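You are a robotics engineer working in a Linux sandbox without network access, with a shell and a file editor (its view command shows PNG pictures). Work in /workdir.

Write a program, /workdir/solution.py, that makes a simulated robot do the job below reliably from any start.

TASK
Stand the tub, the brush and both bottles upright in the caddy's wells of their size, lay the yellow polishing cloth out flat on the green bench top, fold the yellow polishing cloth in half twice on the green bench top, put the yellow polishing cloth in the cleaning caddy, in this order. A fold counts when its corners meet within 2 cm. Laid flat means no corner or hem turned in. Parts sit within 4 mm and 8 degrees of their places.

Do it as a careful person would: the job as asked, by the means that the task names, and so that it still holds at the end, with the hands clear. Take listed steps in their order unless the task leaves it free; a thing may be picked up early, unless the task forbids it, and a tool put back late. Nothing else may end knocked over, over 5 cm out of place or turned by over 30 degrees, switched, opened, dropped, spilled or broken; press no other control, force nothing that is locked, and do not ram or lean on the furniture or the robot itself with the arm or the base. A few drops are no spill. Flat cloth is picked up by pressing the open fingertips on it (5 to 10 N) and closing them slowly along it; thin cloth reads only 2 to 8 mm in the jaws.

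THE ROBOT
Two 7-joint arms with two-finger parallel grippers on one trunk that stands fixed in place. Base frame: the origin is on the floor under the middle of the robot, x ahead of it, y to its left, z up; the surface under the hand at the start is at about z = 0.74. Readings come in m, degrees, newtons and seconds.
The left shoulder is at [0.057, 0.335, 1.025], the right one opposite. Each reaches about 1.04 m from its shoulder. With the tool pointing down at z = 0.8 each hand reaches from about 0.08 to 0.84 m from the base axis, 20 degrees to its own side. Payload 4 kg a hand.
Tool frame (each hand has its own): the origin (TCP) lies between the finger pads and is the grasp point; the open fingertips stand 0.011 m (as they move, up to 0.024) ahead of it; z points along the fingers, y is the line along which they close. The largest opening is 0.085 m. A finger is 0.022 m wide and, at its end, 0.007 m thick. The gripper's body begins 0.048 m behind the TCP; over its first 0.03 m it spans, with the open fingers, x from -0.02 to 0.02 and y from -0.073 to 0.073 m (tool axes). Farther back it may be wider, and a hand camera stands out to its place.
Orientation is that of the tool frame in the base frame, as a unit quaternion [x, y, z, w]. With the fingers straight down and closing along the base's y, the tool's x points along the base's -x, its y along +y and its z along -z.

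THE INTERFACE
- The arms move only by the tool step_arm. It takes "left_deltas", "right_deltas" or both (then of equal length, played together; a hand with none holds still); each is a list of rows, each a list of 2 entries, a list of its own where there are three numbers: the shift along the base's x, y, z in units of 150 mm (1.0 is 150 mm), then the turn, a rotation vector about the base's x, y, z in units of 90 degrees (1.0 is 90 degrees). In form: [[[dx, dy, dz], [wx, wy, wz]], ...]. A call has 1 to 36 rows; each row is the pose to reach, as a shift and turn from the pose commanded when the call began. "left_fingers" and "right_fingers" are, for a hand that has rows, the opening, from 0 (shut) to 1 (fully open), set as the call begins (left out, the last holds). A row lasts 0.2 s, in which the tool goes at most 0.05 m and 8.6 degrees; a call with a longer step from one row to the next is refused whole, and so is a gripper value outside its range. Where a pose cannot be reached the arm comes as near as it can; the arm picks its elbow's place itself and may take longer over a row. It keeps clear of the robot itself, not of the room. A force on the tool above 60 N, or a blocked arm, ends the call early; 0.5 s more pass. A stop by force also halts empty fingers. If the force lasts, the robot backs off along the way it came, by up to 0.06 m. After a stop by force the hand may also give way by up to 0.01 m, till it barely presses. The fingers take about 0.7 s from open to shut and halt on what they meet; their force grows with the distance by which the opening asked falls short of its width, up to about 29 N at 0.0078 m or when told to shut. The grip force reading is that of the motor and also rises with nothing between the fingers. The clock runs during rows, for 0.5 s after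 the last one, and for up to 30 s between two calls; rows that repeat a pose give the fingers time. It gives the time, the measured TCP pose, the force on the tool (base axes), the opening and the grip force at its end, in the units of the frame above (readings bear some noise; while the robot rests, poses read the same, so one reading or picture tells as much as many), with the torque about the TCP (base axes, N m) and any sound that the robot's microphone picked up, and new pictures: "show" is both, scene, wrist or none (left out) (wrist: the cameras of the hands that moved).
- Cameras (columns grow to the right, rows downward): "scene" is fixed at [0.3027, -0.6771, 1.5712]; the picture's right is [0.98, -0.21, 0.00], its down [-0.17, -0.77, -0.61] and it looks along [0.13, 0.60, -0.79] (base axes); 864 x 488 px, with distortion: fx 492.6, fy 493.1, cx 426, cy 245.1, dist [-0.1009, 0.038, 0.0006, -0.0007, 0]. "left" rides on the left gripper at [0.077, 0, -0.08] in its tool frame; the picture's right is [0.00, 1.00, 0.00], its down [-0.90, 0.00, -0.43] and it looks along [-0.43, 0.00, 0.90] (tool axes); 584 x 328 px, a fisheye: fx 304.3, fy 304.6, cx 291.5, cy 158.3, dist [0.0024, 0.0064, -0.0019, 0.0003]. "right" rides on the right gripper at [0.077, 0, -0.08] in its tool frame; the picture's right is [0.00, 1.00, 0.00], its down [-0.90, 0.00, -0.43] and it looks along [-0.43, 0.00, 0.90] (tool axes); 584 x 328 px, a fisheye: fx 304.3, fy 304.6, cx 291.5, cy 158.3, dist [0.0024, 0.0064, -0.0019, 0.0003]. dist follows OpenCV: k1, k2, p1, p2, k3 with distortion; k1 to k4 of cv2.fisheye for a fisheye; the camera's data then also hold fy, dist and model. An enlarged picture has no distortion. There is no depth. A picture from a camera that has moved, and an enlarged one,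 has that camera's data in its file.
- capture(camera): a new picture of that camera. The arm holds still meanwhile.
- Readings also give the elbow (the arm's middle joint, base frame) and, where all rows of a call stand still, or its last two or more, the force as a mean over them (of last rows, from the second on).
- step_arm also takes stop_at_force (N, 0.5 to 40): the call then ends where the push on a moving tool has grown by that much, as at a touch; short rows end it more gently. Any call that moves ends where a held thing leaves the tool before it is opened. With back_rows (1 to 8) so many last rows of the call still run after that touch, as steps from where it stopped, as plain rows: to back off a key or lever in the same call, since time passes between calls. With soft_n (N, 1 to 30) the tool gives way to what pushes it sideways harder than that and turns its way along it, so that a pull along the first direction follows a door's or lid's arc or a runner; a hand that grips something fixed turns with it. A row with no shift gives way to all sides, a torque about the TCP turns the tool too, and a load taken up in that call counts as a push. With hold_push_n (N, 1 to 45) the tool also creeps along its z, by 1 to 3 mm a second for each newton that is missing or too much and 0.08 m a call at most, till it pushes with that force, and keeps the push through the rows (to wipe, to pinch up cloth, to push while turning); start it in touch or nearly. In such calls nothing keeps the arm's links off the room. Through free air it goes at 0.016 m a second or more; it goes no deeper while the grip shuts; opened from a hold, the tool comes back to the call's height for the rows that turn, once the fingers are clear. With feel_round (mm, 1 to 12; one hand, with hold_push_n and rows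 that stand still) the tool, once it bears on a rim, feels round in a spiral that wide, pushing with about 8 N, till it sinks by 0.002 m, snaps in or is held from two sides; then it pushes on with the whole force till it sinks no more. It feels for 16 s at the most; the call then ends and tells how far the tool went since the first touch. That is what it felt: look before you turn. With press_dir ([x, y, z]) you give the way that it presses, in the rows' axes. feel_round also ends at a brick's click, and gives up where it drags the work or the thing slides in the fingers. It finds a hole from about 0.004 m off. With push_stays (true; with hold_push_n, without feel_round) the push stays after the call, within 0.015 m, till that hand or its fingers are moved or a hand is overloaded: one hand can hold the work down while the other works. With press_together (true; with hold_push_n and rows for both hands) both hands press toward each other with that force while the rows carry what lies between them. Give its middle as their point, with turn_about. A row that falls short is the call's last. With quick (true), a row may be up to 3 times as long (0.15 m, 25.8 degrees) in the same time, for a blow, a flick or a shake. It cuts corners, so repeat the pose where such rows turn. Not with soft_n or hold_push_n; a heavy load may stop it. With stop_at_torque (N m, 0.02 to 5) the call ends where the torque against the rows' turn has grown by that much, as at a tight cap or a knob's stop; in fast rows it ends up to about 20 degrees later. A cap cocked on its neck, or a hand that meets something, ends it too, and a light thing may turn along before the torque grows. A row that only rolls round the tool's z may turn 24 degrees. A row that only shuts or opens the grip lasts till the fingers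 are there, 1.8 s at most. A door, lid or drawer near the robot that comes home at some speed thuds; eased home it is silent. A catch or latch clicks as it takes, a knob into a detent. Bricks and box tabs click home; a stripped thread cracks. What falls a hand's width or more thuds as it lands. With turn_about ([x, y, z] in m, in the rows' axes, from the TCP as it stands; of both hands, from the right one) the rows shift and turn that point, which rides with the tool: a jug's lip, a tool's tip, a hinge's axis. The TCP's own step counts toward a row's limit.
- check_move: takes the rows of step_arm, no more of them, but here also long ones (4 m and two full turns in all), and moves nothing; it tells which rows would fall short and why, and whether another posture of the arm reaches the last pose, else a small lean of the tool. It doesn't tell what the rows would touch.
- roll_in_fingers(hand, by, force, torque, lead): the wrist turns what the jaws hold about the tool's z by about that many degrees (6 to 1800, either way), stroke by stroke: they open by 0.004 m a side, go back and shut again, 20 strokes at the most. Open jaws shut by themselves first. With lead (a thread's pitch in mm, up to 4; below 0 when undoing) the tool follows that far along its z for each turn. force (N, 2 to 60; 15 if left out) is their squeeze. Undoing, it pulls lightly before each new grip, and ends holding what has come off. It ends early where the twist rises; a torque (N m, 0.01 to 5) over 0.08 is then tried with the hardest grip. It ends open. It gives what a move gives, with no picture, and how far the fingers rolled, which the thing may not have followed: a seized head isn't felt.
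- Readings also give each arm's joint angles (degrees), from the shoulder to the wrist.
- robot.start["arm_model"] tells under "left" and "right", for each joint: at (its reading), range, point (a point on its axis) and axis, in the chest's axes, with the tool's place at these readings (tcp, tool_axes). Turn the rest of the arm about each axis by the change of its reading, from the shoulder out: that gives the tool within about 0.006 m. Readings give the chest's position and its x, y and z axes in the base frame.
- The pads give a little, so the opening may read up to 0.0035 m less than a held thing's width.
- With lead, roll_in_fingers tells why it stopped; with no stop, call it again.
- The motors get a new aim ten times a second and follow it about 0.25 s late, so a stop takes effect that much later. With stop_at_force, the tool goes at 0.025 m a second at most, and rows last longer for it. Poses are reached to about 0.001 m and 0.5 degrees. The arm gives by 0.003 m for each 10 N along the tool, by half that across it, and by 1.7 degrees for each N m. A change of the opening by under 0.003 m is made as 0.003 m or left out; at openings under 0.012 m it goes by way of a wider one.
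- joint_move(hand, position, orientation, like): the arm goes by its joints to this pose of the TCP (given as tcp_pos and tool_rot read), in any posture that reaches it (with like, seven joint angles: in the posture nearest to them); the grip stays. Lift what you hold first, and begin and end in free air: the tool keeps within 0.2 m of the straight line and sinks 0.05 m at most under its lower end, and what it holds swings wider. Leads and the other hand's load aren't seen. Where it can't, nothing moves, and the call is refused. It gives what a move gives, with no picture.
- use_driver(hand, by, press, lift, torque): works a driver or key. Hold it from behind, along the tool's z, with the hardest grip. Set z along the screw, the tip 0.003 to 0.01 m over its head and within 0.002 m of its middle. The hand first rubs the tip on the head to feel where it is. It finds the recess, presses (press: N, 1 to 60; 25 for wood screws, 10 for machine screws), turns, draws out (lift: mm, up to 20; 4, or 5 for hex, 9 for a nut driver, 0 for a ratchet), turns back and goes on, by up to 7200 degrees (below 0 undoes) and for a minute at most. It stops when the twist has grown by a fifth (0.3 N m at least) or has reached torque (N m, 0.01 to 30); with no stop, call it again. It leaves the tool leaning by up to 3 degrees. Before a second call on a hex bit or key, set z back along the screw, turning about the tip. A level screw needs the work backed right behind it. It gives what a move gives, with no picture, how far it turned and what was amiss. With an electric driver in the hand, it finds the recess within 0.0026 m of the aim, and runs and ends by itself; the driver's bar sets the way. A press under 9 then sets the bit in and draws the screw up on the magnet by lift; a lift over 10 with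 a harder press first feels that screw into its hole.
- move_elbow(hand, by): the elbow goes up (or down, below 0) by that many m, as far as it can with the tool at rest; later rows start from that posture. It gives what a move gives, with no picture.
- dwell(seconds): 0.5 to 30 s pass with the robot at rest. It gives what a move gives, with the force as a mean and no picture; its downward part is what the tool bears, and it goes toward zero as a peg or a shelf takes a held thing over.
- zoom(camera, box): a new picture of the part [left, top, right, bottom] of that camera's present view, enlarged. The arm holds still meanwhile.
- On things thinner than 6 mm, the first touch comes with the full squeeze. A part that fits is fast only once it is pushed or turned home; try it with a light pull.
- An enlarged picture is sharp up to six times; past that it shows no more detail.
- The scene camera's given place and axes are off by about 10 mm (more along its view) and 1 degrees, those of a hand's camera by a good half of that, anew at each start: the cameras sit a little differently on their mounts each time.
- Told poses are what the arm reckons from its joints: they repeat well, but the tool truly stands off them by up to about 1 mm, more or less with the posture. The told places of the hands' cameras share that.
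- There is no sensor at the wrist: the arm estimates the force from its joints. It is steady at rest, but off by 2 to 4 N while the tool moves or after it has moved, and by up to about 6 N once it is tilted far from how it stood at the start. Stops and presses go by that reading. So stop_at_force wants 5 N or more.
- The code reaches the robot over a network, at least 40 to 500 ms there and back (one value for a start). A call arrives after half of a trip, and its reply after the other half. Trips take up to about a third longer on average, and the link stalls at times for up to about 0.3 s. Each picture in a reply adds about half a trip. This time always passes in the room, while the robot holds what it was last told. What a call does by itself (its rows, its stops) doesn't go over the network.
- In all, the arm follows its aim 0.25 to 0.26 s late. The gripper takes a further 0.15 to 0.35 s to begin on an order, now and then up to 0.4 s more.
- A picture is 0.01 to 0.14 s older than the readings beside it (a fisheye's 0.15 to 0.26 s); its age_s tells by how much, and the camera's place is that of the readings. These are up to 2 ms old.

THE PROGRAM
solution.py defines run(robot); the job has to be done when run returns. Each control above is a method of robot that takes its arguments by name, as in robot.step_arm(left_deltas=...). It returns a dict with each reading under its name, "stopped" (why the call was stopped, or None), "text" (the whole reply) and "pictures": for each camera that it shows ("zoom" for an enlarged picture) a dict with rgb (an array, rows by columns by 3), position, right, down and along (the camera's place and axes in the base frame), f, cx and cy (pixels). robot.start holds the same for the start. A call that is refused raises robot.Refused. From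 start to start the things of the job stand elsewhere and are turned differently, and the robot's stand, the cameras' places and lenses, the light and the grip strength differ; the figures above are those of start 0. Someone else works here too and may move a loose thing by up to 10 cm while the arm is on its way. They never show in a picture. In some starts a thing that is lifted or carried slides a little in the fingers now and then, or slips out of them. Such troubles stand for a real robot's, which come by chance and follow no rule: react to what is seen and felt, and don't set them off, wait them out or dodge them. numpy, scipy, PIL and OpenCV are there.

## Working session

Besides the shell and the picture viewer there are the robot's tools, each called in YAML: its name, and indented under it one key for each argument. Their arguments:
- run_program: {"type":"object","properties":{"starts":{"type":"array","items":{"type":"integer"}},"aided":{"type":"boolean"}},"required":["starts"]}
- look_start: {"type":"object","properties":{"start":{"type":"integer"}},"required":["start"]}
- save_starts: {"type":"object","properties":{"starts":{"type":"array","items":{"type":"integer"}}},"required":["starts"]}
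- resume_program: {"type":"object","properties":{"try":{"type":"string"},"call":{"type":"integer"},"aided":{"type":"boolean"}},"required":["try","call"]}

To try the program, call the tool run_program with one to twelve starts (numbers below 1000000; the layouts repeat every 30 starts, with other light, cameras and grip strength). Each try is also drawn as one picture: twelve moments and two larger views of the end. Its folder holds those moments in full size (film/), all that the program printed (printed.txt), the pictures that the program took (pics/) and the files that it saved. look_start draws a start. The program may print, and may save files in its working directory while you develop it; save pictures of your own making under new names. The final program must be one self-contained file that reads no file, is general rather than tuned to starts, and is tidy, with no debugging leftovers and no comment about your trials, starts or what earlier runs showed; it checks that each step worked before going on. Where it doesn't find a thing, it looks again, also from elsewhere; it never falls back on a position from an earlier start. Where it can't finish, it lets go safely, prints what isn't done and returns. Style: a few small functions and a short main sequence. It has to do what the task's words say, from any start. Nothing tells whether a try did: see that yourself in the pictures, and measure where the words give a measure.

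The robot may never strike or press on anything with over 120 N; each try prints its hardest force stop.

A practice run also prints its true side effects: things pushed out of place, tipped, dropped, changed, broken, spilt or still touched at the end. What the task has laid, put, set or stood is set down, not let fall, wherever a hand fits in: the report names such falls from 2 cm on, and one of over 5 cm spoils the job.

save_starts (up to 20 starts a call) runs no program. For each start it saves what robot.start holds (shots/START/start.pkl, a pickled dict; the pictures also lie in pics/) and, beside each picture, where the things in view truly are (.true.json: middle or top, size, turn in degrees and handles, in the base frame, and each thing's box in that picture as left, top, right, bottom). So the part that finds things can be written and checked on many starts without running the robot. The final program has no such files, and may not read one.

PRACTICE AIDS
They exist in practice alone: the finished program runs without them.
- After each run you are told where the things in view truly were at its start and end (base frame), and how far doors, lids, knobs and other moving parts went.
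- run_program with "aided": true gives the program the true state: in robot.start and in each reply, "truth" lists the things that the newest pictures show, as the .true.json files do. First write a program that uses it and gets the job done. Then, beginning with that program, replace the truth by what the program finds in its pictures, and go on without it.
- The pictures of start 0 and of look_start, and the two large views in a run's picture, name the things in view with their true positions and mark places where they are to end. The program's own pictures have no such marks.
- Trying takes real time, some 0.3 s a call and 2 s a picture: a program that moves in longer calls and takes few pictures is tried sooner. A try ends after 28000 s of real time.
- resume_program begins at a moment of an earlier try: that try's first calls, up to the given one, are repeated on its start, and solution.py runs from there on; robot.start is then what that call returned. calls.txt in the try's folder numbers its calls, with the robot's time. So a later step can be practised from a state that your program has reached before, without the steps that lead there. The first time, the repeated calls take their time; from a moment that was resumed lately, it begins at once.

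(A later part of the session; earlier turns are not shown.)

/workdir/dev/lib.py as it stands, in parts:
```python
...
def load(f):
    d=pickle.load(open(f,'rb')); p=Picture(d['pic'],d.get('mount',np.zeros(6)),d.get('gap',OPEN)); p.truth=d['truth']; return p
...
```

run_program:
  starts: [3,101,102,103,104,105,106,107,108,109,110,114]
  aided: true

```text
start 3: the program ran to its end; ended at 1836 s after 679 calls; force stops 0; side effects: caddy is still touched; caddy dropper is still touched; picture: runs/028_start3/film.png
truly, at the start (base frame, m): cleaning caddy middle [0.553, 0.17, 0.754], turned -91.0 degrees; green swab tub middle [0.357, 0.254, 0.78], turned -90.0 degrees; blue screen spray middle [0.357, 0.124, 0.792], turned -90.0 degrees; red keyboard brush middle [0.357, 0.186, 0.78], turned -90.0 degrees; orange dropper bottle middle [0.358, 0.066, 0.779], turned -90.0 degrees; yellow polishing cloth middle [0.495, -0.237, 0.759], its own corners [[0.562, -0.26, 0.741], [0.572, -0.166, 0.741], [0.405, -0.254, 0.741], [0.491, -0.363, 0.741]], 25% lying open; green bench top top [0.63, -0.255, 0.74], turned -90.0 degrees; cleaning caddy top [0.554, 0.204, 0.744], turned -91.0 degrees; bottle tray middle [0.357, 0.166, 0.744], turned -90.0 degrees
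truly, at the end (base frame, m): cleaning caddy middle [0.247, -0.002, 0.76], turned -77.0 degrees; green swab tub middle [0.267, -0.12, 0.79], turned 138.0 degrees; blue screen spray middle [0.154, 0.009, 0.764], turned 15.0 degrees; red keyboard brush middle [0.323, -0.23, 0.753], turned 120.0 degrees; orange dropper bottle middle [0.105, -0.183, 0.75], turned -135.0 degrees; yellow polishing cloth middle [0.398, 0.073, 0.756], its own corners [[0.397, 0.015, 0.741], [0.398, 0.034, 0.749], [0.355, 0.023, 0.742], [0.432, 0.012, 0.741]], 19% lying open; green bench top top [0.63, -0.255, 0.74], turned -90.0 degrees; cleaning caddy top [0.24, 0.031, 0.751], turned -77.0 degrees; bottle tray middle [0.354, 0.163, 0.744], turned -90.0 degrees

start 101: the program ran to its end; ended at 1603 s after 611 calls; force stops 0; side effects: none; picture: runs/028_start101/film.png
truly, at the start (base frame, m): cleaning caddy middle [0.555, 0.22, 0.754], turned -90.0 degrees; green swab tub middle [0.363, 0.331, 0.78], turned -90.0 degrees; blue screen spray middle [0.362, 0.201, 0.792], turned -90.0 degrees; red keyboard brush middle [0.362, 0.263, 0.78], turned -90.0 degrees; orange dropper bottle middle [0.362, 0.143, 0.779], turned -90.0 degrees; yellow polishing cloth middle [0.495, -0.187, 0.759], its own corners [[0.562, -0.21, 0.741], [0.572, -0.116, 0.741], [0.405, -0.204, 0.741], [0.491, -0.313, 0.741]], 25% lying open; green bench top top [0.63, -0.205, 0.74], turned -90.0 degrees; cleaning caddy top [0.555, 0.254, 0.744], turned -90.0 degrees; bottle tray middle [0.362, 0.243, 0.744], turned -90.0 degrees
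truly, at the end (base frame, m): cleaning caddy middle [0.555, 0.22, 0.754], turned -90.0 degrees; green swab tub middle [0.632, 0.11, 0.78], turned -91.0 degrees; blue screen spray middle [0.568, 0.111, 0.792], turned -90.0 degrees; red keyboard brush middle [0.513, 0.111, 0.78], turned -91.0 degrees; orange dropper bottle middle [0.467, 0.111, 0.779], turned -91.0 degrees; yellow polishing cloth middle [0.467, -0.128, 0.742], its own corners [[0.625, 0.021, 0.753], [0.318, 0.023, 0.75], [0.328, -0.282, 0.741], [0.596, -0.274, 0.752]], 95% lying open; green bench top top [0.63, -0.205, 0.74], turned -90.0 degrees; cleaning caddy top [0.555, 0.254, 0.744], turned -90.0 degrees

start 102: the program ran to its end; ended at 1881 s after 675 calls; force stops 0; side effects: none; picture: runs/028_start102/film.png
truly, at the start (base frame, m): cleaning caddy middle [0.443, 0.207, 0.754], turned -91.0 degrees; green swab tub middle [0.257, 0.243, 0.78], turned -93.0 degrees; blue screen spray middle [0.25, 0.113, 0.792], turned -93.0 degrees; red keyboard brush middle [0.253, 0.175, 0.78], turned -93.0 degrees; orange dropper bottle middle [0.247, 0.055, 0.779], turned -93.0 degrees; yellow polishing cloth middle [0.395, -0.237, 0.759], its own corners [[0.462, -0.26, 0.741], [0.472, -0.166, 0.741], [0.305, -0.254, 0.741], [0.391, -0.363, 0.741]], 25% lying open; green bench top top [0.53, -0.255, 0.74], turned -90.0 degrees; cleaning caddy top [0.443, 0.241, 0.744], turned -91.0 degrees; bottle tray middle [0.252, 0.155, 0.744], turned -93.0 degrees
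truly, at the end (base frame, m): cleaning caddy middle [0.443, 0.207, 0.754], turned -91.0 degrees; green swab tub middle [0.516, 0.095, 0.78], turned -93.0 degrees; blue screen spray middle [0.452, 0.097, 0.792], turned -96.0 degrees; red keyboard brush middle [0.398, 0.097, 0.78], turned -93.0 degrees; orange dropper bottle middle [0.352, 0.099, 0.779], turned -93.0 degrees; yellow polishing cloth middle [0.444, -0.126, 0.744], its own corners [[0.547, -0.273, 0.741], [0.577, 0.016, 0.75], [0.306, -0.031, 0.768], [0.312, -0.261, 0.749]], 78% lying open; green bench top top [0.53, -0.255, 0.74], turned -90.0 degrees; cleaning caddy top [0.443, 0.241, 0.744], turned -91.0 degrees; bottle tray middle [0.252, 0.155, 0.744], turned -93.0 degrees

start 103: the program ran to its end; ended at 317 s after 145 calls; force stops 0; side effects: none; picture: runs/028_start103/film.png
truly, at the start (base frame, m): cleaning caddy middle [0.495, 0.158, 0.754], turned -91.0 degrees; green swab tub middle [0.308, 0.288, 0.78], turned -90.0 degrees; blue screen spray middle [0.309, 0.158, 0.792], turned -90.0 degrees; red keyboard brush middle [0.308, 0.22, 0.78], turned -90.0 degrees; orange dropper bottle middle [0.309, 0.1, 0.779], turned -90.0 degrees; yellow polishing cloth middle [0.445, -0.237, 0.759], its own corners [[0.512, -0.26, 0.741], [0.522, -0.166, 0.741], [0.355, -0.254, 0.741], [0.441, -0.363, 0.741]], 25% lying open; green bench top top [0.58, -0.255, 0.74], turned -90.0 degrees; cleaning caddy top [0.496, 0.192, 0.744], turned -91.0 degrees; bottle tray middle [0.308, 0.2, 0.744], turned -90.0 degrees
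truly, at the end (base frame, m): cleaning caddy middle [0.495, 0.158, 0.754], turned -91.0 degrees; green swab tub middle [0.57, 0.046, 0.78], turned -90.0 degrees; blue screen spray middle [0.505, 0.048, 0.792], turned -90.0 degrees; red keyboard brush middle [0.45, 0.05, 0.78], turned -94.0 degrees; orange dropper bottle middle [0.405, 0.05, 0.779], turned -90.0 degrees; yellow polishing cloth middle [0.445, -0.237, 0.759], its own corners [[0.512, -0.26, 0.741], [0.522, -0.166, 0.741], [0.355, -0.254, 0.741], [0.441, -0.363, 0.741]], 25% lying open; green bench top top [0.58, -0.255, 0.74], turned -90.0 degrees; cleaning caddy top [0.496, 0.192, 0.744], turned -91.0 degrees; bottle tray middle [0.308, 0.2, 0.744], turned -90.0 degrees

start 104: the program ran to its end; ended at 2050 s after 731 calls; force stops 0; side effects: none; picture: runs/028_start104/film.png
truly, at the start (base frame, m): cleaning caddy middle [0.444, 0.074, 0.754], turned -91.0 degrees; green swab tub middle [0.265, 0.159, 0.78], turned -96.0 degrees; blue screen spray middle [0.251, 0.03, 0.792], turned -96.0 degrees; red keyboard brush middle [0.257, 0.092, 0.78], turned -96.0 degrees; orange dropper bottle middle [0.244, -0.027, 0.779], turned -96.0 degrees; yellow polishing cloth middle [0.395, -0.337, 0.759], its own corners [[0.462, -0.36, 0.741], [0.472, -0.266, 0.741], [0.305, -0.354, 0.741], [0.391, -0.463, 0.741]], 25% lying open; green bench top top [0.53, -0.355, 0.74], turned -90.0 degrees; cleaning caddy top [0.445, 0.108, 0.744], turned -91.0 degrees; bottle tray middle [0.255, 0.072, 0.744], turned -96.0 degrees
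truly, at the end (base frame, m): cleaning caddy middle [0.444, 0.074, 0.754], turned -91.0 degrees; green swab tub middle [0.519, -0.036, 0.78], turned -96.0 degrees; blue screen spray middle [0.456, -0.036, 0.792], turned -96.0 degrees; red keyboard brush middle [0.4, -0.037, 0.78], turned -96.0 degrees; orange dropper bottle middle [0.355, -0.035, 0.779], turned -96.0 degrees; yellow polishing cloth middle [0.537, -0.307, 0.742], its own corners [[0.682, -0.137, 0.742], [0.677, -0.443, 0.741], [0.397, -0.478, 0.741], [0.384, -0.176, 0.741]], 99% lying open; green bench top top [0.53, -0.355, 0.74], turned -90.0 degrees; cleaning caddy top [0.445, 0.108, 0.744], turned -91.0 degrees; bottle tray middle [0.255, 0.072, 0.744], turned -96.0 degrees

start 105: the program ran to its end; ended at 2042 s after 730 calls; force stops 0; side effects: none; picture: runs/028_start105/film.png
truly, at the start (base frame, m): cleaning caddy middle [0.499, 0.114, 0.754], turned -90.0 degrees; green swab tub middle [0.323, 0.199, 0.78], turned -91.0 degrees; blue screen spray middle [0.32, 0.069, 0.792], turned -91.0 degrees; red keyboard brush middle [0.322, 0.131, 0.78], turned -91.0 degrees; orange dropper bottle middle [0.319, 0.011, 0.779], turned -91.0 degrees; yellow polishing cloth middle [0.445, -0.287, 0.759], its own corners [[0.512, -0.31, 0.741], [0.522, -0.216, 0.741], [0.355, -0.304, 0.741], [0.441, -0.413, 0.741]], 25% lying open; green bench top top [0.58, -0.305, 0.74], turned -90.0 degrees; cleaning caddy top [0.499, 0.148, 0.744], turned -90.0 degrees; bottle tray middle [0.321, 0.111, 0.744], turned -91.0 degrees
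truly, at the end (base frame, m): cleaning caddy middle [0.499, 0.114, 0.754], turned -90.0 degrees; green swab tub middle [0.575, 0.003, 0.78], turned -92.0 degrees; blue screen spray middle [0.51, 0.004, 0.792], turned -92.0 degrees; red keyboard brush middle [0.456, 0.004, 0.78], turned -92.0 degrees; orange dropper bottle middle [0.411, 0.004, 0.779], turned -92.0 degrees; yellow polishing cloth middle [0.483, -0.202, 0.744], its own corners [[0.609, -0.31, 0.757], [0.605, -0.323, 0.752], [0.311, -0.218, 0.748], [0.313, -0.21, 0.75]], 51% lying open; green bench top top [0.58, -0.305, 0.74], turned -90.0 degrees; cleaning caddy top [0.499, 0.148, 0.744], turned -90.0 degrees; bottle tray middle [0.321, 0.111, 0.744], turned -91.0 degrees

start 106: the program ran to its end; ended at 1789 s after 714 calls; force stops 0; side effects: none; picture: runs/028_start106/film.png
truly, at the start (base frame, m): cleaning caddy middle [0.449, 0.189, 0.754], turned -92.0 degrees; green swab tub middle [0.268, 0.269, 0.78], turned -97.0 degrees; blue screen spray middle [0.253, 0.14, 0.792], turned -97.0 degrees; red keyboard brush middle [0.26, 0.202, 0.78], turned -97.0 degrees; orange dropper bottle middle [0.247, 0.082, 0.779], turned -97.0 degrees; yellow polishing cloth middle [0.395, -0.237, 0.759], its own corners [[0.462, -0.26, 0.741], [0.472, -0.166, 0.741], [0.305, -0.254, 0.741], [0.391, -0.363, 0.741]], 25% lying open; green bench top top [0.53, -0.255, 0.74], turned -90.0 degrees; cleaning caddy top [0.45, 0.223, 0.744], turned -92.0 degrees; bottle tray middle [0.258, 0.182, 0.744], turned -97.0 degrees
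truly, at the end (base frame, m): cleaning caddy middle [0.449, 0.189, 0.754], turned -92.0 degrees; green swab tub middle [0.522, 0.077, 0.78], turned -96.0 degrees; blue screen spray middle [0.457, 0.077, 0.792], turned -99.0 degrees; red keyboard brush middle [0.403, 0.08, 0.78], turned -97.0 degrees; orange dropper bottle middle [0.357, 0.08, 0.779], turned -97.0 degrees; yellow polishing cloth middle [0.498, -0.19, 0.742], its own corners [[0.641, -0.035, 0.745], [0.336, -0.037, 0.744], [0.354, -0.341, 0.746], [0.644, -0.337, 0.762]], 92% lying open; green bench top top [0.53, -0.255, 0.74], turned -90.0 degrees; cleaning caddy top [0.45, 0.223, 0.744], turned -92.0 degrees; bottle tray middle [0.258, 0.182, 0.744], turned -97.0 degrees

start 107: the program ran to its end; ended at 906 s after 331 calls; force stops 0; side effects: none; picture: runs/028_start107/film.png
truly, at the start (base frame, m): cleaning caddy middle [0.543, 0.222, 0.754], turned -87.0 degrees; green swab tub middle [0.362, 0.31, 0.78], turned -94.0 degrees; blue screen spray middle [0.353, 0.18, 0.792], turned -94.0 degrees; red keyboard brush middle [0.357, 0.242, 0.78], turned -94.0 degrees; orange dropper bottle middle [0.349, 0.123, 0.779], turned -94.0 degrees; yellow polishing cloth middle [0.495, -0.187, 0.759], its own corners [[0.562, -0.21, 0.741], [0.572, -0.116, 0.741], [0.405, -0.204, 0.741], [0.491, -0.313, 0.741]], 25% lying open; green bench top top [0.63, -0.205, 0.74], turned -90.0 degrees; cleaning caddy top [0.542, 0.255, 0.744], turned -87.0 degrees; bottle tray middle [0.356, 0.222, 0.744], turned -94.0 degrees
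truly, at the end (base frame, m): cleaning caddy middle [0.543, 0.222, 0.754], turned -87.0 degrees; green swab tub middle [0.625, 0.116, 0.78], turned -95.0 degrees; blue screen spray middle [0.56, 0.113, 0.792], turned -94.0 degrees; red keyboard brush middle [0.507, 0.11, 0.78], turned -95.0 degrees; orange dropper bottle middle [0.46, 0.109, 0.779], turned -94.0 degrees; yellow polishing cloth middle [0.452, -0.138, 0.741], its own corners [[0.608, -0.285, 0.741], [0.301, -0.303, 0.741], [0.29, 0.013, 0.742], [0.579, 0.005, 0.741]], 99% lying open; green bench top top [0.63, -0.205, 0.74], turned -90.0 degrees; cleaning caddy top [0.542, 0.256, 0.744], turned -87.0 degrees

start 108: the program ran to its end; ended at 1847 s after 691 calls; force stops 0; side effects: none; picture: runs/028_start108/film.png
truly, at the start (base frame, m): cleaning caddy middle [0.495, 0.184, 0.754], turned -93.0 degrees; green swab tub middle [0.319, 0.274, 0.78], turned -95.0 degrees; blue screen spray middle [0.308, 0.144, 0.792], turned -95.0 degrees; red keyboard brush middle [0.313, 0.206, 0.78], turned -95.0 degrees; orange dropper bottle middle [0.303, 0.086, 0.779], turned -95.0 degrees; yellow polishing cloth middle [0.445, -0.237, 0.759], its own corners [[0.512, -0.26, 0.741], [0.522, -0.166, 0.741], [0.355, -0.254, 0.741], [0.441, -0.363, 0.741]], 25% lying open; green bench top top [0.58, -0.255, 0.74], turned -90.0 degrees; cleaning caddy top [0.496, 0.218, 0.744], turned -93.0 degrees; bottle tray middle [0.312, 0.186, 0.744], turned -95.0 degrees
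truly, at the end (base frame, m): cleaning caddy middle [0.494, 0.184, 0.754], turned -92.0 degrees; green swab tub middle [0.566, 0.07, 0.78], turned -95.0 degrees; blue screen spray middle [0.502, 0.074, 0.792], turned -95.0 degrees; red keyboard brush middle [0.447, 0.076, 0.78], turned -95.0 degrees; orange dropper bottle middle [0.402, 0.079, 0.779], turned -95.0 degrees; yellow polishing cloth middle [0.548, -0.166, 0.743], its own corners [[0.384, -0.317, 0.742], [0.437, -0.042, 0.741], [0.65, -0.022, 0.741], [0.664, -0.319, 0.741]], 90% lying open; green bench top top [0.58, -0.255, 0.74], turned -90.0 degrees; cleaning caddy top [0.495, 0.218, 0.744], turned -92.0 degrees

start 109: the program ran to its end; ended at 1828 s after 678 calls; force stops 0; side effects: none; picture: runs/028_start109/film.png
truly, at the start (base frame, m): cleaning caddy middle [0.545, 0.138, 0.754], turned -92.0 degrees; green swab tub middle [0.369, 0.236, 0.78], turned -91.0 degrees; blue screen spray middle [0.367, 0.106, 0.792], turned -91.0 degrees; red keyboard brush middle [0.368, 0.168, 0.78], turned -91.0 degrees; orange dropper bottle middle [0.367, 0.048, 0.779], turned -91.0 degrees; yellow polishing cloth middle [0.495, -0.287, 0.759], its own corners [[0.562, -0.31, 0.741], [0.572, -0.216, 0.741], [0.405, -0.304, 0.741], [0.491, -0.413, 0.741]], 25% lying open; green bench top top [0.63, -0.305, 0.74], turned -90.0 degrees; cleaning caddy top [0.547, 0.172, 0.744], turned -92.0 degrees; bottle tray middle [0.368, 0.148, 0.744], turned -91.0 degrees
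truly, at the end (base frame, m): cleaning caddy middle [0.734, -0.033, 0.754], turned -180.0 degrees; green swab tub middle [0.623, -0.11, 0.78], turned -169.0 degrees; blue screen spray middle [0.623, -0.046, 0.792], turned -168.0 degrees; red keyboard brush middle [0.623, 0.008, 0.78], turned -171.0 degrees; orange dropper bottle middle [0.622, 0.054, 0.779], turned -166.0 degrees; yellow polishing cloth middle [0.557, -0.336, 0.745], its own corners [[0.666, -0.487, 0.782], [0.691, -0.257, 0.75], [0.437, -0.182, 0.741], [0.398, -0.457, 0.751]], 79% lying open; green bench top top [0.63, -0.305, 0.74], turned -90.0 degrees; cleaning caddy top [0.768, -0.033, 0.744], turned -180.0 degrees

start 110: the program ran to its end; ended at 1728 s after 658 calls; force stops 0; side effects: none; picture: runs/028_start110/film.png
truly, at the start (base frame, m): cleaning caddy middle [0.499, 0.206, 0.754], turned -90.0 degrees; green swab tub middle [0.305, 0.243, 0.78], turned -85.0 degrees; blue screen spray middle [0.315, 0.114, 0.792], turned -85.0 degrees; red keyboard brush middle [0.31, 0.175, 0.78], turned -85.0 degrees; orange dropper bottle middle [0.319, 0.056, 0.779], turned -85.0 degrees; yellow polishing cloth middle [0.445, -0.237, 0.759], its own corners [[0.512, -0.26, 0.741], [0.522, -0.166, 0.741], [0.355, -0.254, 0.741], [0.441, -0.363, 0.741]], 25% lying open; green bench top top [0.58, -0.255, 0.74], turned -90.0 degrees; cleaning caddy top [0.499, 0.24, 0.744], turned -90.0 degrees; bottle tray middle [0.312, 0.155, 0.744], turned -85.0 degrees
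truly, at the end (base frame, m): cleaning caddy middle [0.499, 0.206, 0.754], turned -90.0 degrees; green swab tub middle [0.574, 0.095, 0.78], turned -86.0 degrees; blue screen spray middle [0.51, 0.096, 0.792], turned -91.0 degrees; red keyboard brush middle [0.456, 0.096, 0.78], turned -86.0 degrees; orange dropper bottle middle [0.409, 0.096, 0.779], turned -86.0 degrees; yellow polishing cloth middle [0.525, -0.181, 0.742], its own corners [[0.375, -0.024, 0.754], [0.37, -0.334, 0.75], [0.678, -0.337, 0.746], [0.679, -0.041, 0.756]], 100% lying open; green bench top top [0.58, -0.255, 0.74], turned -90.0 degrees; cleaning caddy top [0.499, 0.24, 0.744], turned -90.0 degrees; bottle tray middle [0.312, 0.155, 0.744], turned -85.0 degrees

start 114: the program ran to its end; ended at 1219 s after 483 calls; force stops 1, the hardest at 60 N; side effects: polishing cloth on the floor; picture: runs/028_start114/film.png
truly, at the start (base frame, m): cleaning caddy middle [0.54, 0.058, 0.754], turned -89.0 degrees; green swab tub middle [0.352, 0.176, 0.78], turned -89.0 degrees; blue screen spray middle [0.354, 0.046, 0.792], turned -89.0 degrees; red keyboard brush middle [0.353, 0.108, 0.78], turned -89.0 degrees; orange dropper bottle middle [0.355, -0.012, 0.779], turned -89.0 degrees; yellow polishing cloth middle [0.495, -0.337, 0.759], its own corners [[0.562, -0.36, 0.741], [0.572, -0.266, 0.741], [0.405, -0.354, 0.741], [0.491, -0.463, 0.741]], 25% lying open; green bench top top [0.63, -0.355, 0.74], turned -90.0 degrees; cleaning caddy top [0.54, 0.092, 0.744], turned -89.0 degrees; bottle tray middle [0.353, 0.088, 0.744], turned -89.0 degrees
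truly, at the end (base frame, m): cleaning caddy middle [0.54, 0.059, 0.754], turned -89.0 degrees; green swab tub middle [0.618, -0.05, 0.78], turned -89.0 degrees; blue screen spray middle [0.554, -0.05, 0.792], turned -89.0 degrees; red keyboard brush middle [0.501, -0.051, 0.78], turned -93.0 degrees; orange dropper bottle middle [0.454, -0.051, 0.779], turned -89.0 degrees; yellow polishing cloth middle [0.196, -0.394, 0.018], its own corners [[0.071, -0.469, 0.001], [0.251, -0.525, 0.005], [0.218, -0.318, 0.011], [0.177, -0.399, 0.02]], 29% lying open; green bench top top [0.63, -0.355, 0.74], turned -90.0 degrees; cleaning caddy top [0.54, 0.093, 0.744], turned -89.0 degrees
```

```bash
cd /workdir; for s in 101 103 104 107 110; do echo == $s; grep -h "^RESULT after\|^Trying\|^Not done\|Error\|RESULT   hanging" runs/028_start$s/log.txt | sed 's/^RESULT //; s/, /,/g; s/TRUE //' | tr -s ' ' | cut -c1-135 | head -16; done; tail -4 runs/028_start107/log.txt | cut -c1-200
```

```text
== 101
after spread 29 [172 223 218 48] [24 28 22 20] open 0.25 top 0.803 edges [125,94,188,138] diag [157,213] z [0,0,0,0]
after spread 30 [231 312 280 317] [ 5 4 4 20] open 0.81 top 0.761 edges [292,251,299,132] diag [330,363] z [0,5,1,0]
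after spread 31 [240 308 282 313] [ 3 7 4 20] open 0.81 top 0.761 edges [294,256,308,154] diag [347,374] z [0,18,2,0]
after spread 32 [254 313 283 312] [ 3 4 3 20] open 0.84 top 0.763 edges [293,261,307,181] diag [366,375] z [0,22,2,0]
after spread 33 [252 312 282 312] [ 2 8 1 19] open 0.85 top 0.76 edges [295,252,308,179] diag [364,374] z [0,19,2,0]
after spread 34 [252 309 285 314] [ 3 8 1 19] open 0.85 top 0.759 edges [297,255,307,177] diag [366,373] z [0,18,2,0]
after spread 35 [262 312 282 312] [ 2 7 2 20] open 0.86 top 0.762 edges [294,254,310,194] diag [377,373] z [0,21,2,0]
after spread 36 [261 312 284 312] [ 2 5 2 20] open 0.86 top 0.764 edges [295,256,307,193] diag [375,373] z [0,23,2,0]
after spread 37 [261 312 284 313] [ 2 4 3 20] open 0.86 top 0.766 edges [295,257,306,192] diag [375,372] z [0,25,2,0]
after spread 38 [262 314 282 311] [ 3 3 2 19] open 0.85 top 0.763 edges [294,255,307,192] diag [375,372] z [0,22,2,0]
after spread 39 [261 311 285 313] [ 2 5 3 20] open 0.86 top 0.769 edges [293,256,300,192] diag [375,366] z [0,28,2,0]
after spread 40 [318 257 308 281] [21 7 4 4] open 0.86 top 0.76 edges [298,260,306,197] diag [384,370] z [0,19,2,0]
after spread 41 [315 314 314 311] [23 5 2 2] open 1.0 top 0.749 edges [287,312,315,282] diag [443,401] z [0,0,0,5]
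after smooth 42 [316 315 313 313] [21 5 2 1] open 1.0 top 0.748 edges [289,314,315,283] diag [445,403] z [0,0,0,3]
after smooth 43 [316 315 313 313] [21 5 2 1] open 1.0 top 0.748 edges [290,314,315,284] diag [445,405] z [0,0,0,3]
after spread 44 [318 308 306 312] [20 5 11 2] open 0.98 top 0.756 edges [297,287,301,284] diag [441,385] z [0,0,6,0]
== 103
Trying again: the dropper bottle was no longer there
Trying again: the dropper bottle was not found
Trying again: the dropper bottle was not found
Not done: standing the items in their wells; laying out,folding and stowing the cloth (not in its well: dropper bottle).
== 104
after spread 32 [172 225 218 44] [26 28 23 20] open 0.25 top 0.803 edges [125,94,188,138] diag [157,213] z [0,0,0,0]
after spread 35 [268 309 326 310] [31 13 4 11] open 0.91 top 0.769 edges [300,307,281,201] diag [338,420] z [0,0,2,0]
after spread 36 [284 305 290 319] [47 15 8 11] open 0.89 top 0.77 edges [307,203,244,298] diag [418,300] z [0,1,1,13]
after spread 37 [317 294 297 312] [ 4 11 6 9] open 0.95 top 0.76 edges [303,313,308,293] diag [437,422] z [0,0,8,10]
after spread 38 [316 309 313 314] [3 1 5 4] open 1.0 top 0.751 edges [310,314,312,313] diag [446,438] z [0,0,6,10]
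after smooth 39 [311 306 310 315] [2 4 3 4] open 0.99 top 0.751 edges [310,314,311,310] diag [436,445] z [0,0,6,10]
 hanging [0.0029,0.0025]
after fold_once 41 [156 309 156 318] [3 2 3 7] open 0.51 top 0.758 edges [11,316,7,314] diag [313,316] z [3,4,9,12]
 hanging [0.0043,0.0043]
after fold_again 44 [155 159 164 156] [1 3 4 7] open 0.26 top 0.772 edges [15,5,17,20] diag [21,17] z [4,0,1,17]
 hanging [0.0061,0.0058]
after stow 48 [157 160 178 146] [ 6 19 4 21] open 0.23 top 0.783 edges [26,5,31,22] diag [34,26] z [8,4,4,21]
after spread 50 [131 250 156 256] [ 9 18 23 22] open 0.35 top 0.786 edges [22,236,51,261] diag [279,217] z [10,9,16,14]
after spread 52 [282 157 330 129] [10 8 20 20] open 0.43 top 0.767 edges [29,287,40,302] diag [325,264] z [10,13,11,21]
after spread 53 [287 270 281 197] [ 6 16 1 4] open 0.68 top 0.77 edges [96,244,229,284] diag [352,246] z [14,16,29,16]
after spread 54 [323 280 267 291] [ 8 12 7 14] open 0.86 top 0.77 edges [291,227,287,312] diag [387,398] z [1,8,4,0]
== 107
after spread 29 [170 222 217 49] [23 27 23 20] open 0.25 top 0.803 edges [125,94,188,138] diag [157,213] z [0,0,0,0]
after spread 30 [263 313 323 311] [31 16 5 17] open 0.9 top 0.771 edges [291,309,278,182] diag [331,404] z [0,0,1,0]
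after spread 31 [311 311 309 309] [8 2 1 8] open 0.98 top 0.751 edges [306,309,312,304] diag [440,429] z [0,0,0,0]
after smooth 32 [308 304 308 309] [3 2 3 6] open 0.97 top 0.75 edges [308,314,310,304] diag [428,445] z [0,0,0,0]
 hanging [0.0027,0.0027]
after fold_once 34 [157 307 156 317] [2 3 5 4] open 0.51 top 0.755 edges [9,316,8,311] diag [309,318] z [8,0,0,9]
 hanging [0.0046,0.0042]
after fold_again 37 [146 157 176 161] [ 3 3 18 2] open 0.27 top 0.768 edges [27,9,5,31] diag [5,37] z [4,0,1,17]
after spread 39 [142 302 168 200] [17 10 7 23] open 0.37 top 0.769 edges [121,147,38,61] diag [118,96] z [1,0,0,0]
after spread 40 [268 289 305 291] [17 3 12 36] open 0.83 top 0.767 edges [184,274,294,269] diag [336,378] z [5,0,2,0]
after spread 41 [308 303 304 308] [21 4 6 5] open 0.94 top 0.755 edges [288,306,304,267] diag [417,405] z [0,0,0,0]
after smooth 42 [308 312 312 306] [21 2 4 2] open 0.97 top 0.75 edges [290,306,315,290] diag [434,415] z [0,0,0,0]
after smooth 43 [309 312 312 306] [21 2 3 2] open 0.98 top 0.75 edges [291,305,316,290] diag [434,415] z [0,0,0,0]
after spread 44 [307 310 310 305] [21 9 8 3] open 0.96 top 0.756 edges [287,285,310,272] diag [421,394] z [0,0,0,0]
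after smooth 45 [310 313 311 305] [22 3 2 3] open 0.98 top 0.748 edges [287,309,315,287] diag [437,409] z [0,0,1,0]
after smooth 46 [310 314 311 305] [22 3 2 3] open 0.99 top 0.748 edges [287,307,315,288] diag [436,409] z [0,0,1,0]
== 110
after spread 29 [181 222 209 46] [28 28 20 20] open 0.25 top 0.803 edges [125,94,188,138] diag [157,213] z [0,0,0,0]
after spread 30 [292 298 315 313] [45 6 5 20] open 0.91 top 0.768 edges [284,312,247,197] diag [325,394] z [2,0,1,0]
after spread 31 [313 308 311 313] [ 3 3 2 18] open 0.99 top 0.752 edges [294,313,313,290] diag [446,408] z [0,0,0,0]
after smooth 32 [313 308 313 315] [ 3 2 2 19] open 1.0 top 0.75 edges [290,314,315,287] diag [446,405] z [0,0,0,0]
after smooth 33 [314 309 313 315] [ 3 3 2 20] open 1.0 top 0.75 edges [289,314,315,288] diag [446,405] z [0,0,0,0]
after spread 34 [313 307 312 316] [ 3 2 2 19] open 0.99 top 0.75 edges [295,313,314,289] diag [448,406] z [0,0,0,0]
after smooth 35 [314 308 313 316] [ 4 3 2 20] open 1.0 top 0.75 edges [292,315,315,288] diag [448,405] z [0,0,0,0]
after smooth 36 [313 308 313 316] [ 4 2 2 20] open 1.0 top 0.75 edges [291,315,315,289] diag [448,405] z [0,0,0,0]
after spread 37 [313 308 313 315] [ 3 4 2 19] open 1.0 top 0.75 edges [294,314,313,288] diag [446,406] z [0,0,0,0]
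after smooth 38 [313 309 313 316] [ 3 4 2 20] open 1.0 top 0.749 edges [292,314,315,288] diag [448,405] z [0,0,0,0]
after smooth 39 [314 309 313 315] [ 3 3 2 20] open 1.0 top 0.75 edges [292,315,315,288] diag [448,405] z [0,0,0,0]
after spread 40 [314 307 313 315] [ 3 3 2 19] open 0.99 top 0.75 edges [296,314,314,289] diag [448,408] z [0,0,0,0]
after smooth 41 [314 309 314 316] [ 3 3 1 20] open 0.99 top 0.75 edges [292,316,315,289] diag [449,406] z [0,0,0,0]
after smooth 42 [314 309 313 315] [ 3 3 1 20] open 1.0 top 0.75 edges [291,315,315,288] diag [448,405] z [0,0,0,0]
after spread 43 [312 310 314 313] [ 6 3 2 15] open 1.0 top 0.752 edges [299,317,311,287] diag [444,413] z [0,0,0,0]
after smooth 45 [312 311 313 313] [ 4 3 3 14] open 1.0 top 0.752 edges [297,317,311,293] diag [444,417] z [0,0,0,0]
REFUSED step_arm ['pinch', 'spread'] row 1 steps farther than a row can; nothing moved
Not done: laying out, folding and stowing the cloth (row 1 steps farther than a row can; nothing moved).
#329 2829s t=904.5 ['let_go'] s | l [ 0.5661 -0.2051  0.9396] F[0.0,-1.5,0.3] g39.9/0 q[69,62,38,37,-3,74,108] | r [ 0.3249 -0.2765  0.9452] F[-1.4,0.0,1.2] g40.3/0 q[0,3,-12,125,1,52,-10]
#330 2830s t=905.5 ['rise'] s | l [ 0.5658 -0.205   0.9497] F[1.2,-1.4,-0.4] g39.9/0 q[69,61,38,37,-3,75,108] | r [ 0.3246 -0.2766  0.954 ] F[-1.1,0.1,-0.8] g40.3/0 q[0,2,-12,124,1,54,-9]
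```

```bash
cd /workdir
for s in 3 102 105 106 108 109 114; do echo == $s; grep -h "^RESULT after\|^Trying\|^Not done\|Error" runs/028_start$s/log.txt | sed 's/^RESULT after //; s/, /,/g; s/TRUE //; s/top [0-9.]* //' | tr -s ' ' | cut -c1-125 | sed -n '2,9p'; done; grep -h "in well" runs/028*/log.txt | awk '{print $4, $NF}' | sort | awk '{a[$1]=a[$1]" "$2} END{for(k in a)print k,a[k]}'
```

```text
== 3
spread 38 [172 221 213 49] [24 26 22 21] open 0.25 edges [125,94,188,138] diag [157,213] z [0,0,0,0]
Trying again: stopped in row 1 (left hand): the held thing left the tool; the commanded pose is now the measured one
spread 40 [210 248 226 16] [42 36 23 15] open 0.27 edges [128,94,198,144] diag [164,217] z [0,0,0,0]
spread 41 [306 312 307 308] [ 5 13 3 20] open 0.97 edges [289,294,297,276] diag [440,375] z [2,0,0,0]
smooth 42 [306 312 307 309] [ 5 13 3 19] open 0.97 edges [287,295,298,279] diag [440,377] z [2,0,0,0]
smooth 43 [309 310 308 311] [ 4 12 2 18] open 0.97 edges [290,296,299,281] diag [441,381] z [2,0,0,0]
spread 44 [313 315 311 302] [ 4 17 6 19] open 0.97 edges [284,295,299,285] diag [435,386] z [3,0,0,0]
smooth 45 [313 311 314 312] [ 3 13 2 19] open 1.0 edges [290,301,300,285] diag [444,386] z [0,0,0,0]
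== 102
spread 31 [223 316 333 312] [ 6 21 5 8] open 0.86 edges [307,314,299,177] diag [344,418] z [0,0,2,0]
spread 32 [314 308 306 310] [ 6 4 2 16] open 0.97 edges [297,303,310,291] diag [444,405] z [0,0,0,0]
smooth 33 [309 308 308 308] [ 2 3 2 16] open 0.98 edges [291,314,312,287] diag [433,417] z [0,0,0,0]
smooth 34 [309 305 305 309] [ 2 4 2 17] open 0.95 edges [290,313,310,286] diag [429,417] z [0,0,0,0]
spread 35 [310 308 307 311] [ 1 2 3 19] open 0.98 edges [298,310,312,288] diag [437,417] z [0,0,0,0]
smooth 36 [309 308 309 310] [ 1 3 2 16] open 0.97 edges [294,315,313,289] diag [436,420] z [0,0,0,0]
smooth 37 [311 308 308 311] [ 2 3 2 17] open 0.99 edges [292,316,313,290] diag [437,418] z [0,0,0,0]
spread 38 [312 310 309 310] [ 1 1 2 18] open 0.99 edges [296,311,315,290] diag [439,417] z [0,0,0,0]
== 105
spread 31 [273 301 328 314] [15 13 8 15] open 0.92 edges [300,313,289,203] diag [361,412] z [0,0,13,0]
spread 32 [314 310 312 313] [3 4 3 9] open 0.99 edges [308,310,311,309] diag [447,427] z [0,0,0,0]
smooth 33 [313 313 314 313] [3 3 2 6] open 1.0 edges [311,315,313,312] diag [449,435] z [0,0,0,0]
fold_once 35 [157 315 156 323] [1 1 6 4] open 0.52 edges [10,316,5,313] diag [320,309] z [10,0,0,8]
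fold_again 38 [157 158 162 159] [3 3 9 3] open 0.27 edges [14,9,20,14] diag [15,18] z [5,2,0,12]
stow 42 [166 150 167 172] [ 1 5 8 13] open 0.26 edges [28,21,13,22] diag [34,19] z [4,5,6,21]
spread 44 [ 92 336 157 269] [ 4 55 24 11] open 0.33 edges [15,228,50,188] diag [180,235] z [3,0,1,10]
spread 47 [ 13 298 258 374] [20 7 76 37] open 0.43 edges [79,170,224,311] diag [288,241] z [3,0,0,0]
== 106
spread 31 [299 288 308 318] [38 2 4 18] open 0.92 edges [303,307,225,251] diag [340,416] z [0,0,11,0]
spread 32 [312 312 309 304] [ 5 6 4 10] open 0.97 edges [287,310,313,305] diag [429,429] z [0,0,0,0]
smooth 33 [301 306 308 305] [3 3 3 7] open 0.96 edges [300,313,311,306] diag [427,442] z [0,0,0,0]
fold_once 35 [157 303 156 317] [2 4 8 6] open 0.51 edges [9,315,2,316] diag [313,317] z [5,1,0,8]
fold_again 38 [158 157 172 160] [ 1 1 17 2] open 0.28 edges [30,11,6,33] diag [4,38] z [1,0,1,16]
spread 41 [121 276 163 325] [29 39 15 4] open 0.41 edges [12,314,4,310] diag [311,312] z [9,1,0,10]
spread 43 [282 103 324 115] [16 19 11 6] open 0.34 edges [9,283,6,280] diag [282,281] z [24,29,31,16]
spread 45 [297 106 225 95] [12 6 14 27] open 0.27 edges [39,205,11,249] diag [211,244] z [2,24,24,2]
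== 108
spread 30 [307 309 308 311] [ 8 3 4 12] open 0.97 edges [301,309,310,295] diag [440,420] z [0,0,0,0]
smooth 31 [310 307 309 309] [4 2 1 6] open 0.98 edges [309,313,315,306] diag [434,446] z [0,0,1,0]
fold_once 33 [156 309 156 317] [1 2 3 5] open 0.51 edges [8,312,6,310] diag [307,315] z [14,0,0,13]
fold_again 36 [151 154 163 157] [8 4 8 3] open 0.26 edges [14,12,5,14] diag [12,18] z [13,2,4,16]
stow 40 [113 144 93 182] [ 8 22 18 13] open 0.15 edges [26,100,50,59] diag [73,77] z [1,4,28,0]
Trying again: a pinch took no cloth
spread 43 [173 124 182 107] [17 26 24 1] open 0.18 edges [33,102,47,51] diag [66,74] z [0,23,31,1]
spread 46 [130 112 145 186] [37 9 12 18] open 0.19 edges [45,94,100,29] diag [37,127] z [0,0,2,7]
== 109
spread 31 [308 312 309 307] [ 8 3 4 18] open 0.96 edges [285,308,311,285] diag [441,398] z [0,0,0,0]
smooth 32 [310 311 308 311] [ 6 2 4 17] open 0.98 edges [287,309,311,284] diag [442,399] z [0,0,0,0]
smooth 33 [311 311 308 311] [ 6 3 4 17] open 0.98 edges [288,309,311,285] diag [444,399] z [0,0,0,0]
spread 34 [316 313 310 304] [ 5 5 6 19] open 0.97 edges [273,311,313,288] diag [432,404] z [0,0,0,0]
smooth 37 [315 313 314 316] [ 4 2 2 19] open 0.99 edges [294,317,316,292] diag [444,416] z [0,0,0,0]
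smooth 38 [314 312 314 316] [ 3 2 2 18] open 1.0 edges [295,317,316,293] diag [445,417] z [0,0,0,0]
spread 39 [315 317 314 306] [ 3 6 6 19] open 0.99 edges [276,314,316,290] diag [429,415] z [0,0,0,0]
smooth 40 [314 313 316 315] [ 3 2 3 20] open 1.0 edges [290,317,317,288] diag [444,411] z [0,0,0,0]
== 114
Trying again: a pinch took no cloth
spread 31 [191 229 223 34] [34 26 19 18] open 0.26 edges [127,94,186,145] diag [156,216] z [0,0,0,0]
spread 33 [317 157 198 205] [24 19 14 20] open 0.44 edges [218,243,133,236] diag [309,104] z [0,0,0,15]
spread 35 [ 46 305 242 288] [24 36 23 20] open 0.42 edges [203,232,167,254] diag [313,91] z [0,0,0,19]
spread 38 [267 238 319 280] [12 11 12 12] open 0.77 edges [251,266,311,205] diag [381,345] z [22,0,0,24]
spread 39 [312 308 306 306] [14 5 3 16] open 0.97 edges [278,293,300,305] diag [411,420] z [23,7,7,4]
smooth 40 [313 314 314 307] [8 2 3 5] open 0.99 edges [297,307,311,312] diag [429,438] z [22,4,4,0]
fold_once 42 [156 314 157 318] [1 1 4 3] open 0.51 edges [309,8,312,7] diag [311,310] z [0,6,10,7]
tub  0.85 0.86 0.87 0.88 0.90 0.90 0.91 0.91 0.91 0.92 0.93 0.93 0.93 0.94 0.94 0.95
dropper  0.16 0.17 0.19 0.19 0.23 0.25 0.26 0.27 0.29 0.29 0.31 0.32 0.35 0.36 0.36 0.40
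spray  0.64 0.67 0.67 0.68 0.68 0.69 0.69 0.69 0.69 0.70 0.71 0.71 0.72 0.73 0.74 0.74
brush  0.31 0.32 0.34 0.35 0.38 0.39 0.40 0.40 0.40 0.41 0.43 0.43 0.44 0.45 0.47 0.50
```

```bash
cd /workdir; python3 dev/top.py pics/v.png 8 240 runs/028_start104/0{39,41,44,48}_search.pkl runs/028_start105/0{33,35,38,42}_search.pkl runs/028_start106/0{33,35,38,41}_search.pkl runs/028_start107/0{32,34,37,39}_search.pkl runs/028_start108/0{31,33,36,40}_search.pkl runs/028_start110/0{30,31,32,45}_search.pkl runs/028_start101/0{30,31,41,42}_search.pkl runs/028_start114/0{31,33,35,38}_search.pkl; python3 - <<'E'
import cv2,pickle,numpy as np
a=cv2.imread('/workdir/pics/v.png'); ims=[]
for s,n in ((104,42),(105,36),(106,36),(107,35),(108,34),(104,46),(105,40),(108,38)):
    import glob
    f=glob.glob(f'/workdir/runs/028_start{s}/{n:03d}_*.pkl')[0]; d=pickle.load(open(f,'rb')); im=cv2.resize(d['pic']['rgb'][:,:,::-1],(480,270)); cv2.putText(im,f.split('start')[-1],(4,14),0,.5,(0,0,255),1); ims.append(im)
cv2.imwrite('/workdir/pics/v.png',np.vstack([a,np.hstack(ims[:4]),np.hstack(ims[4:])]))
E
```

```text
(no output)
```

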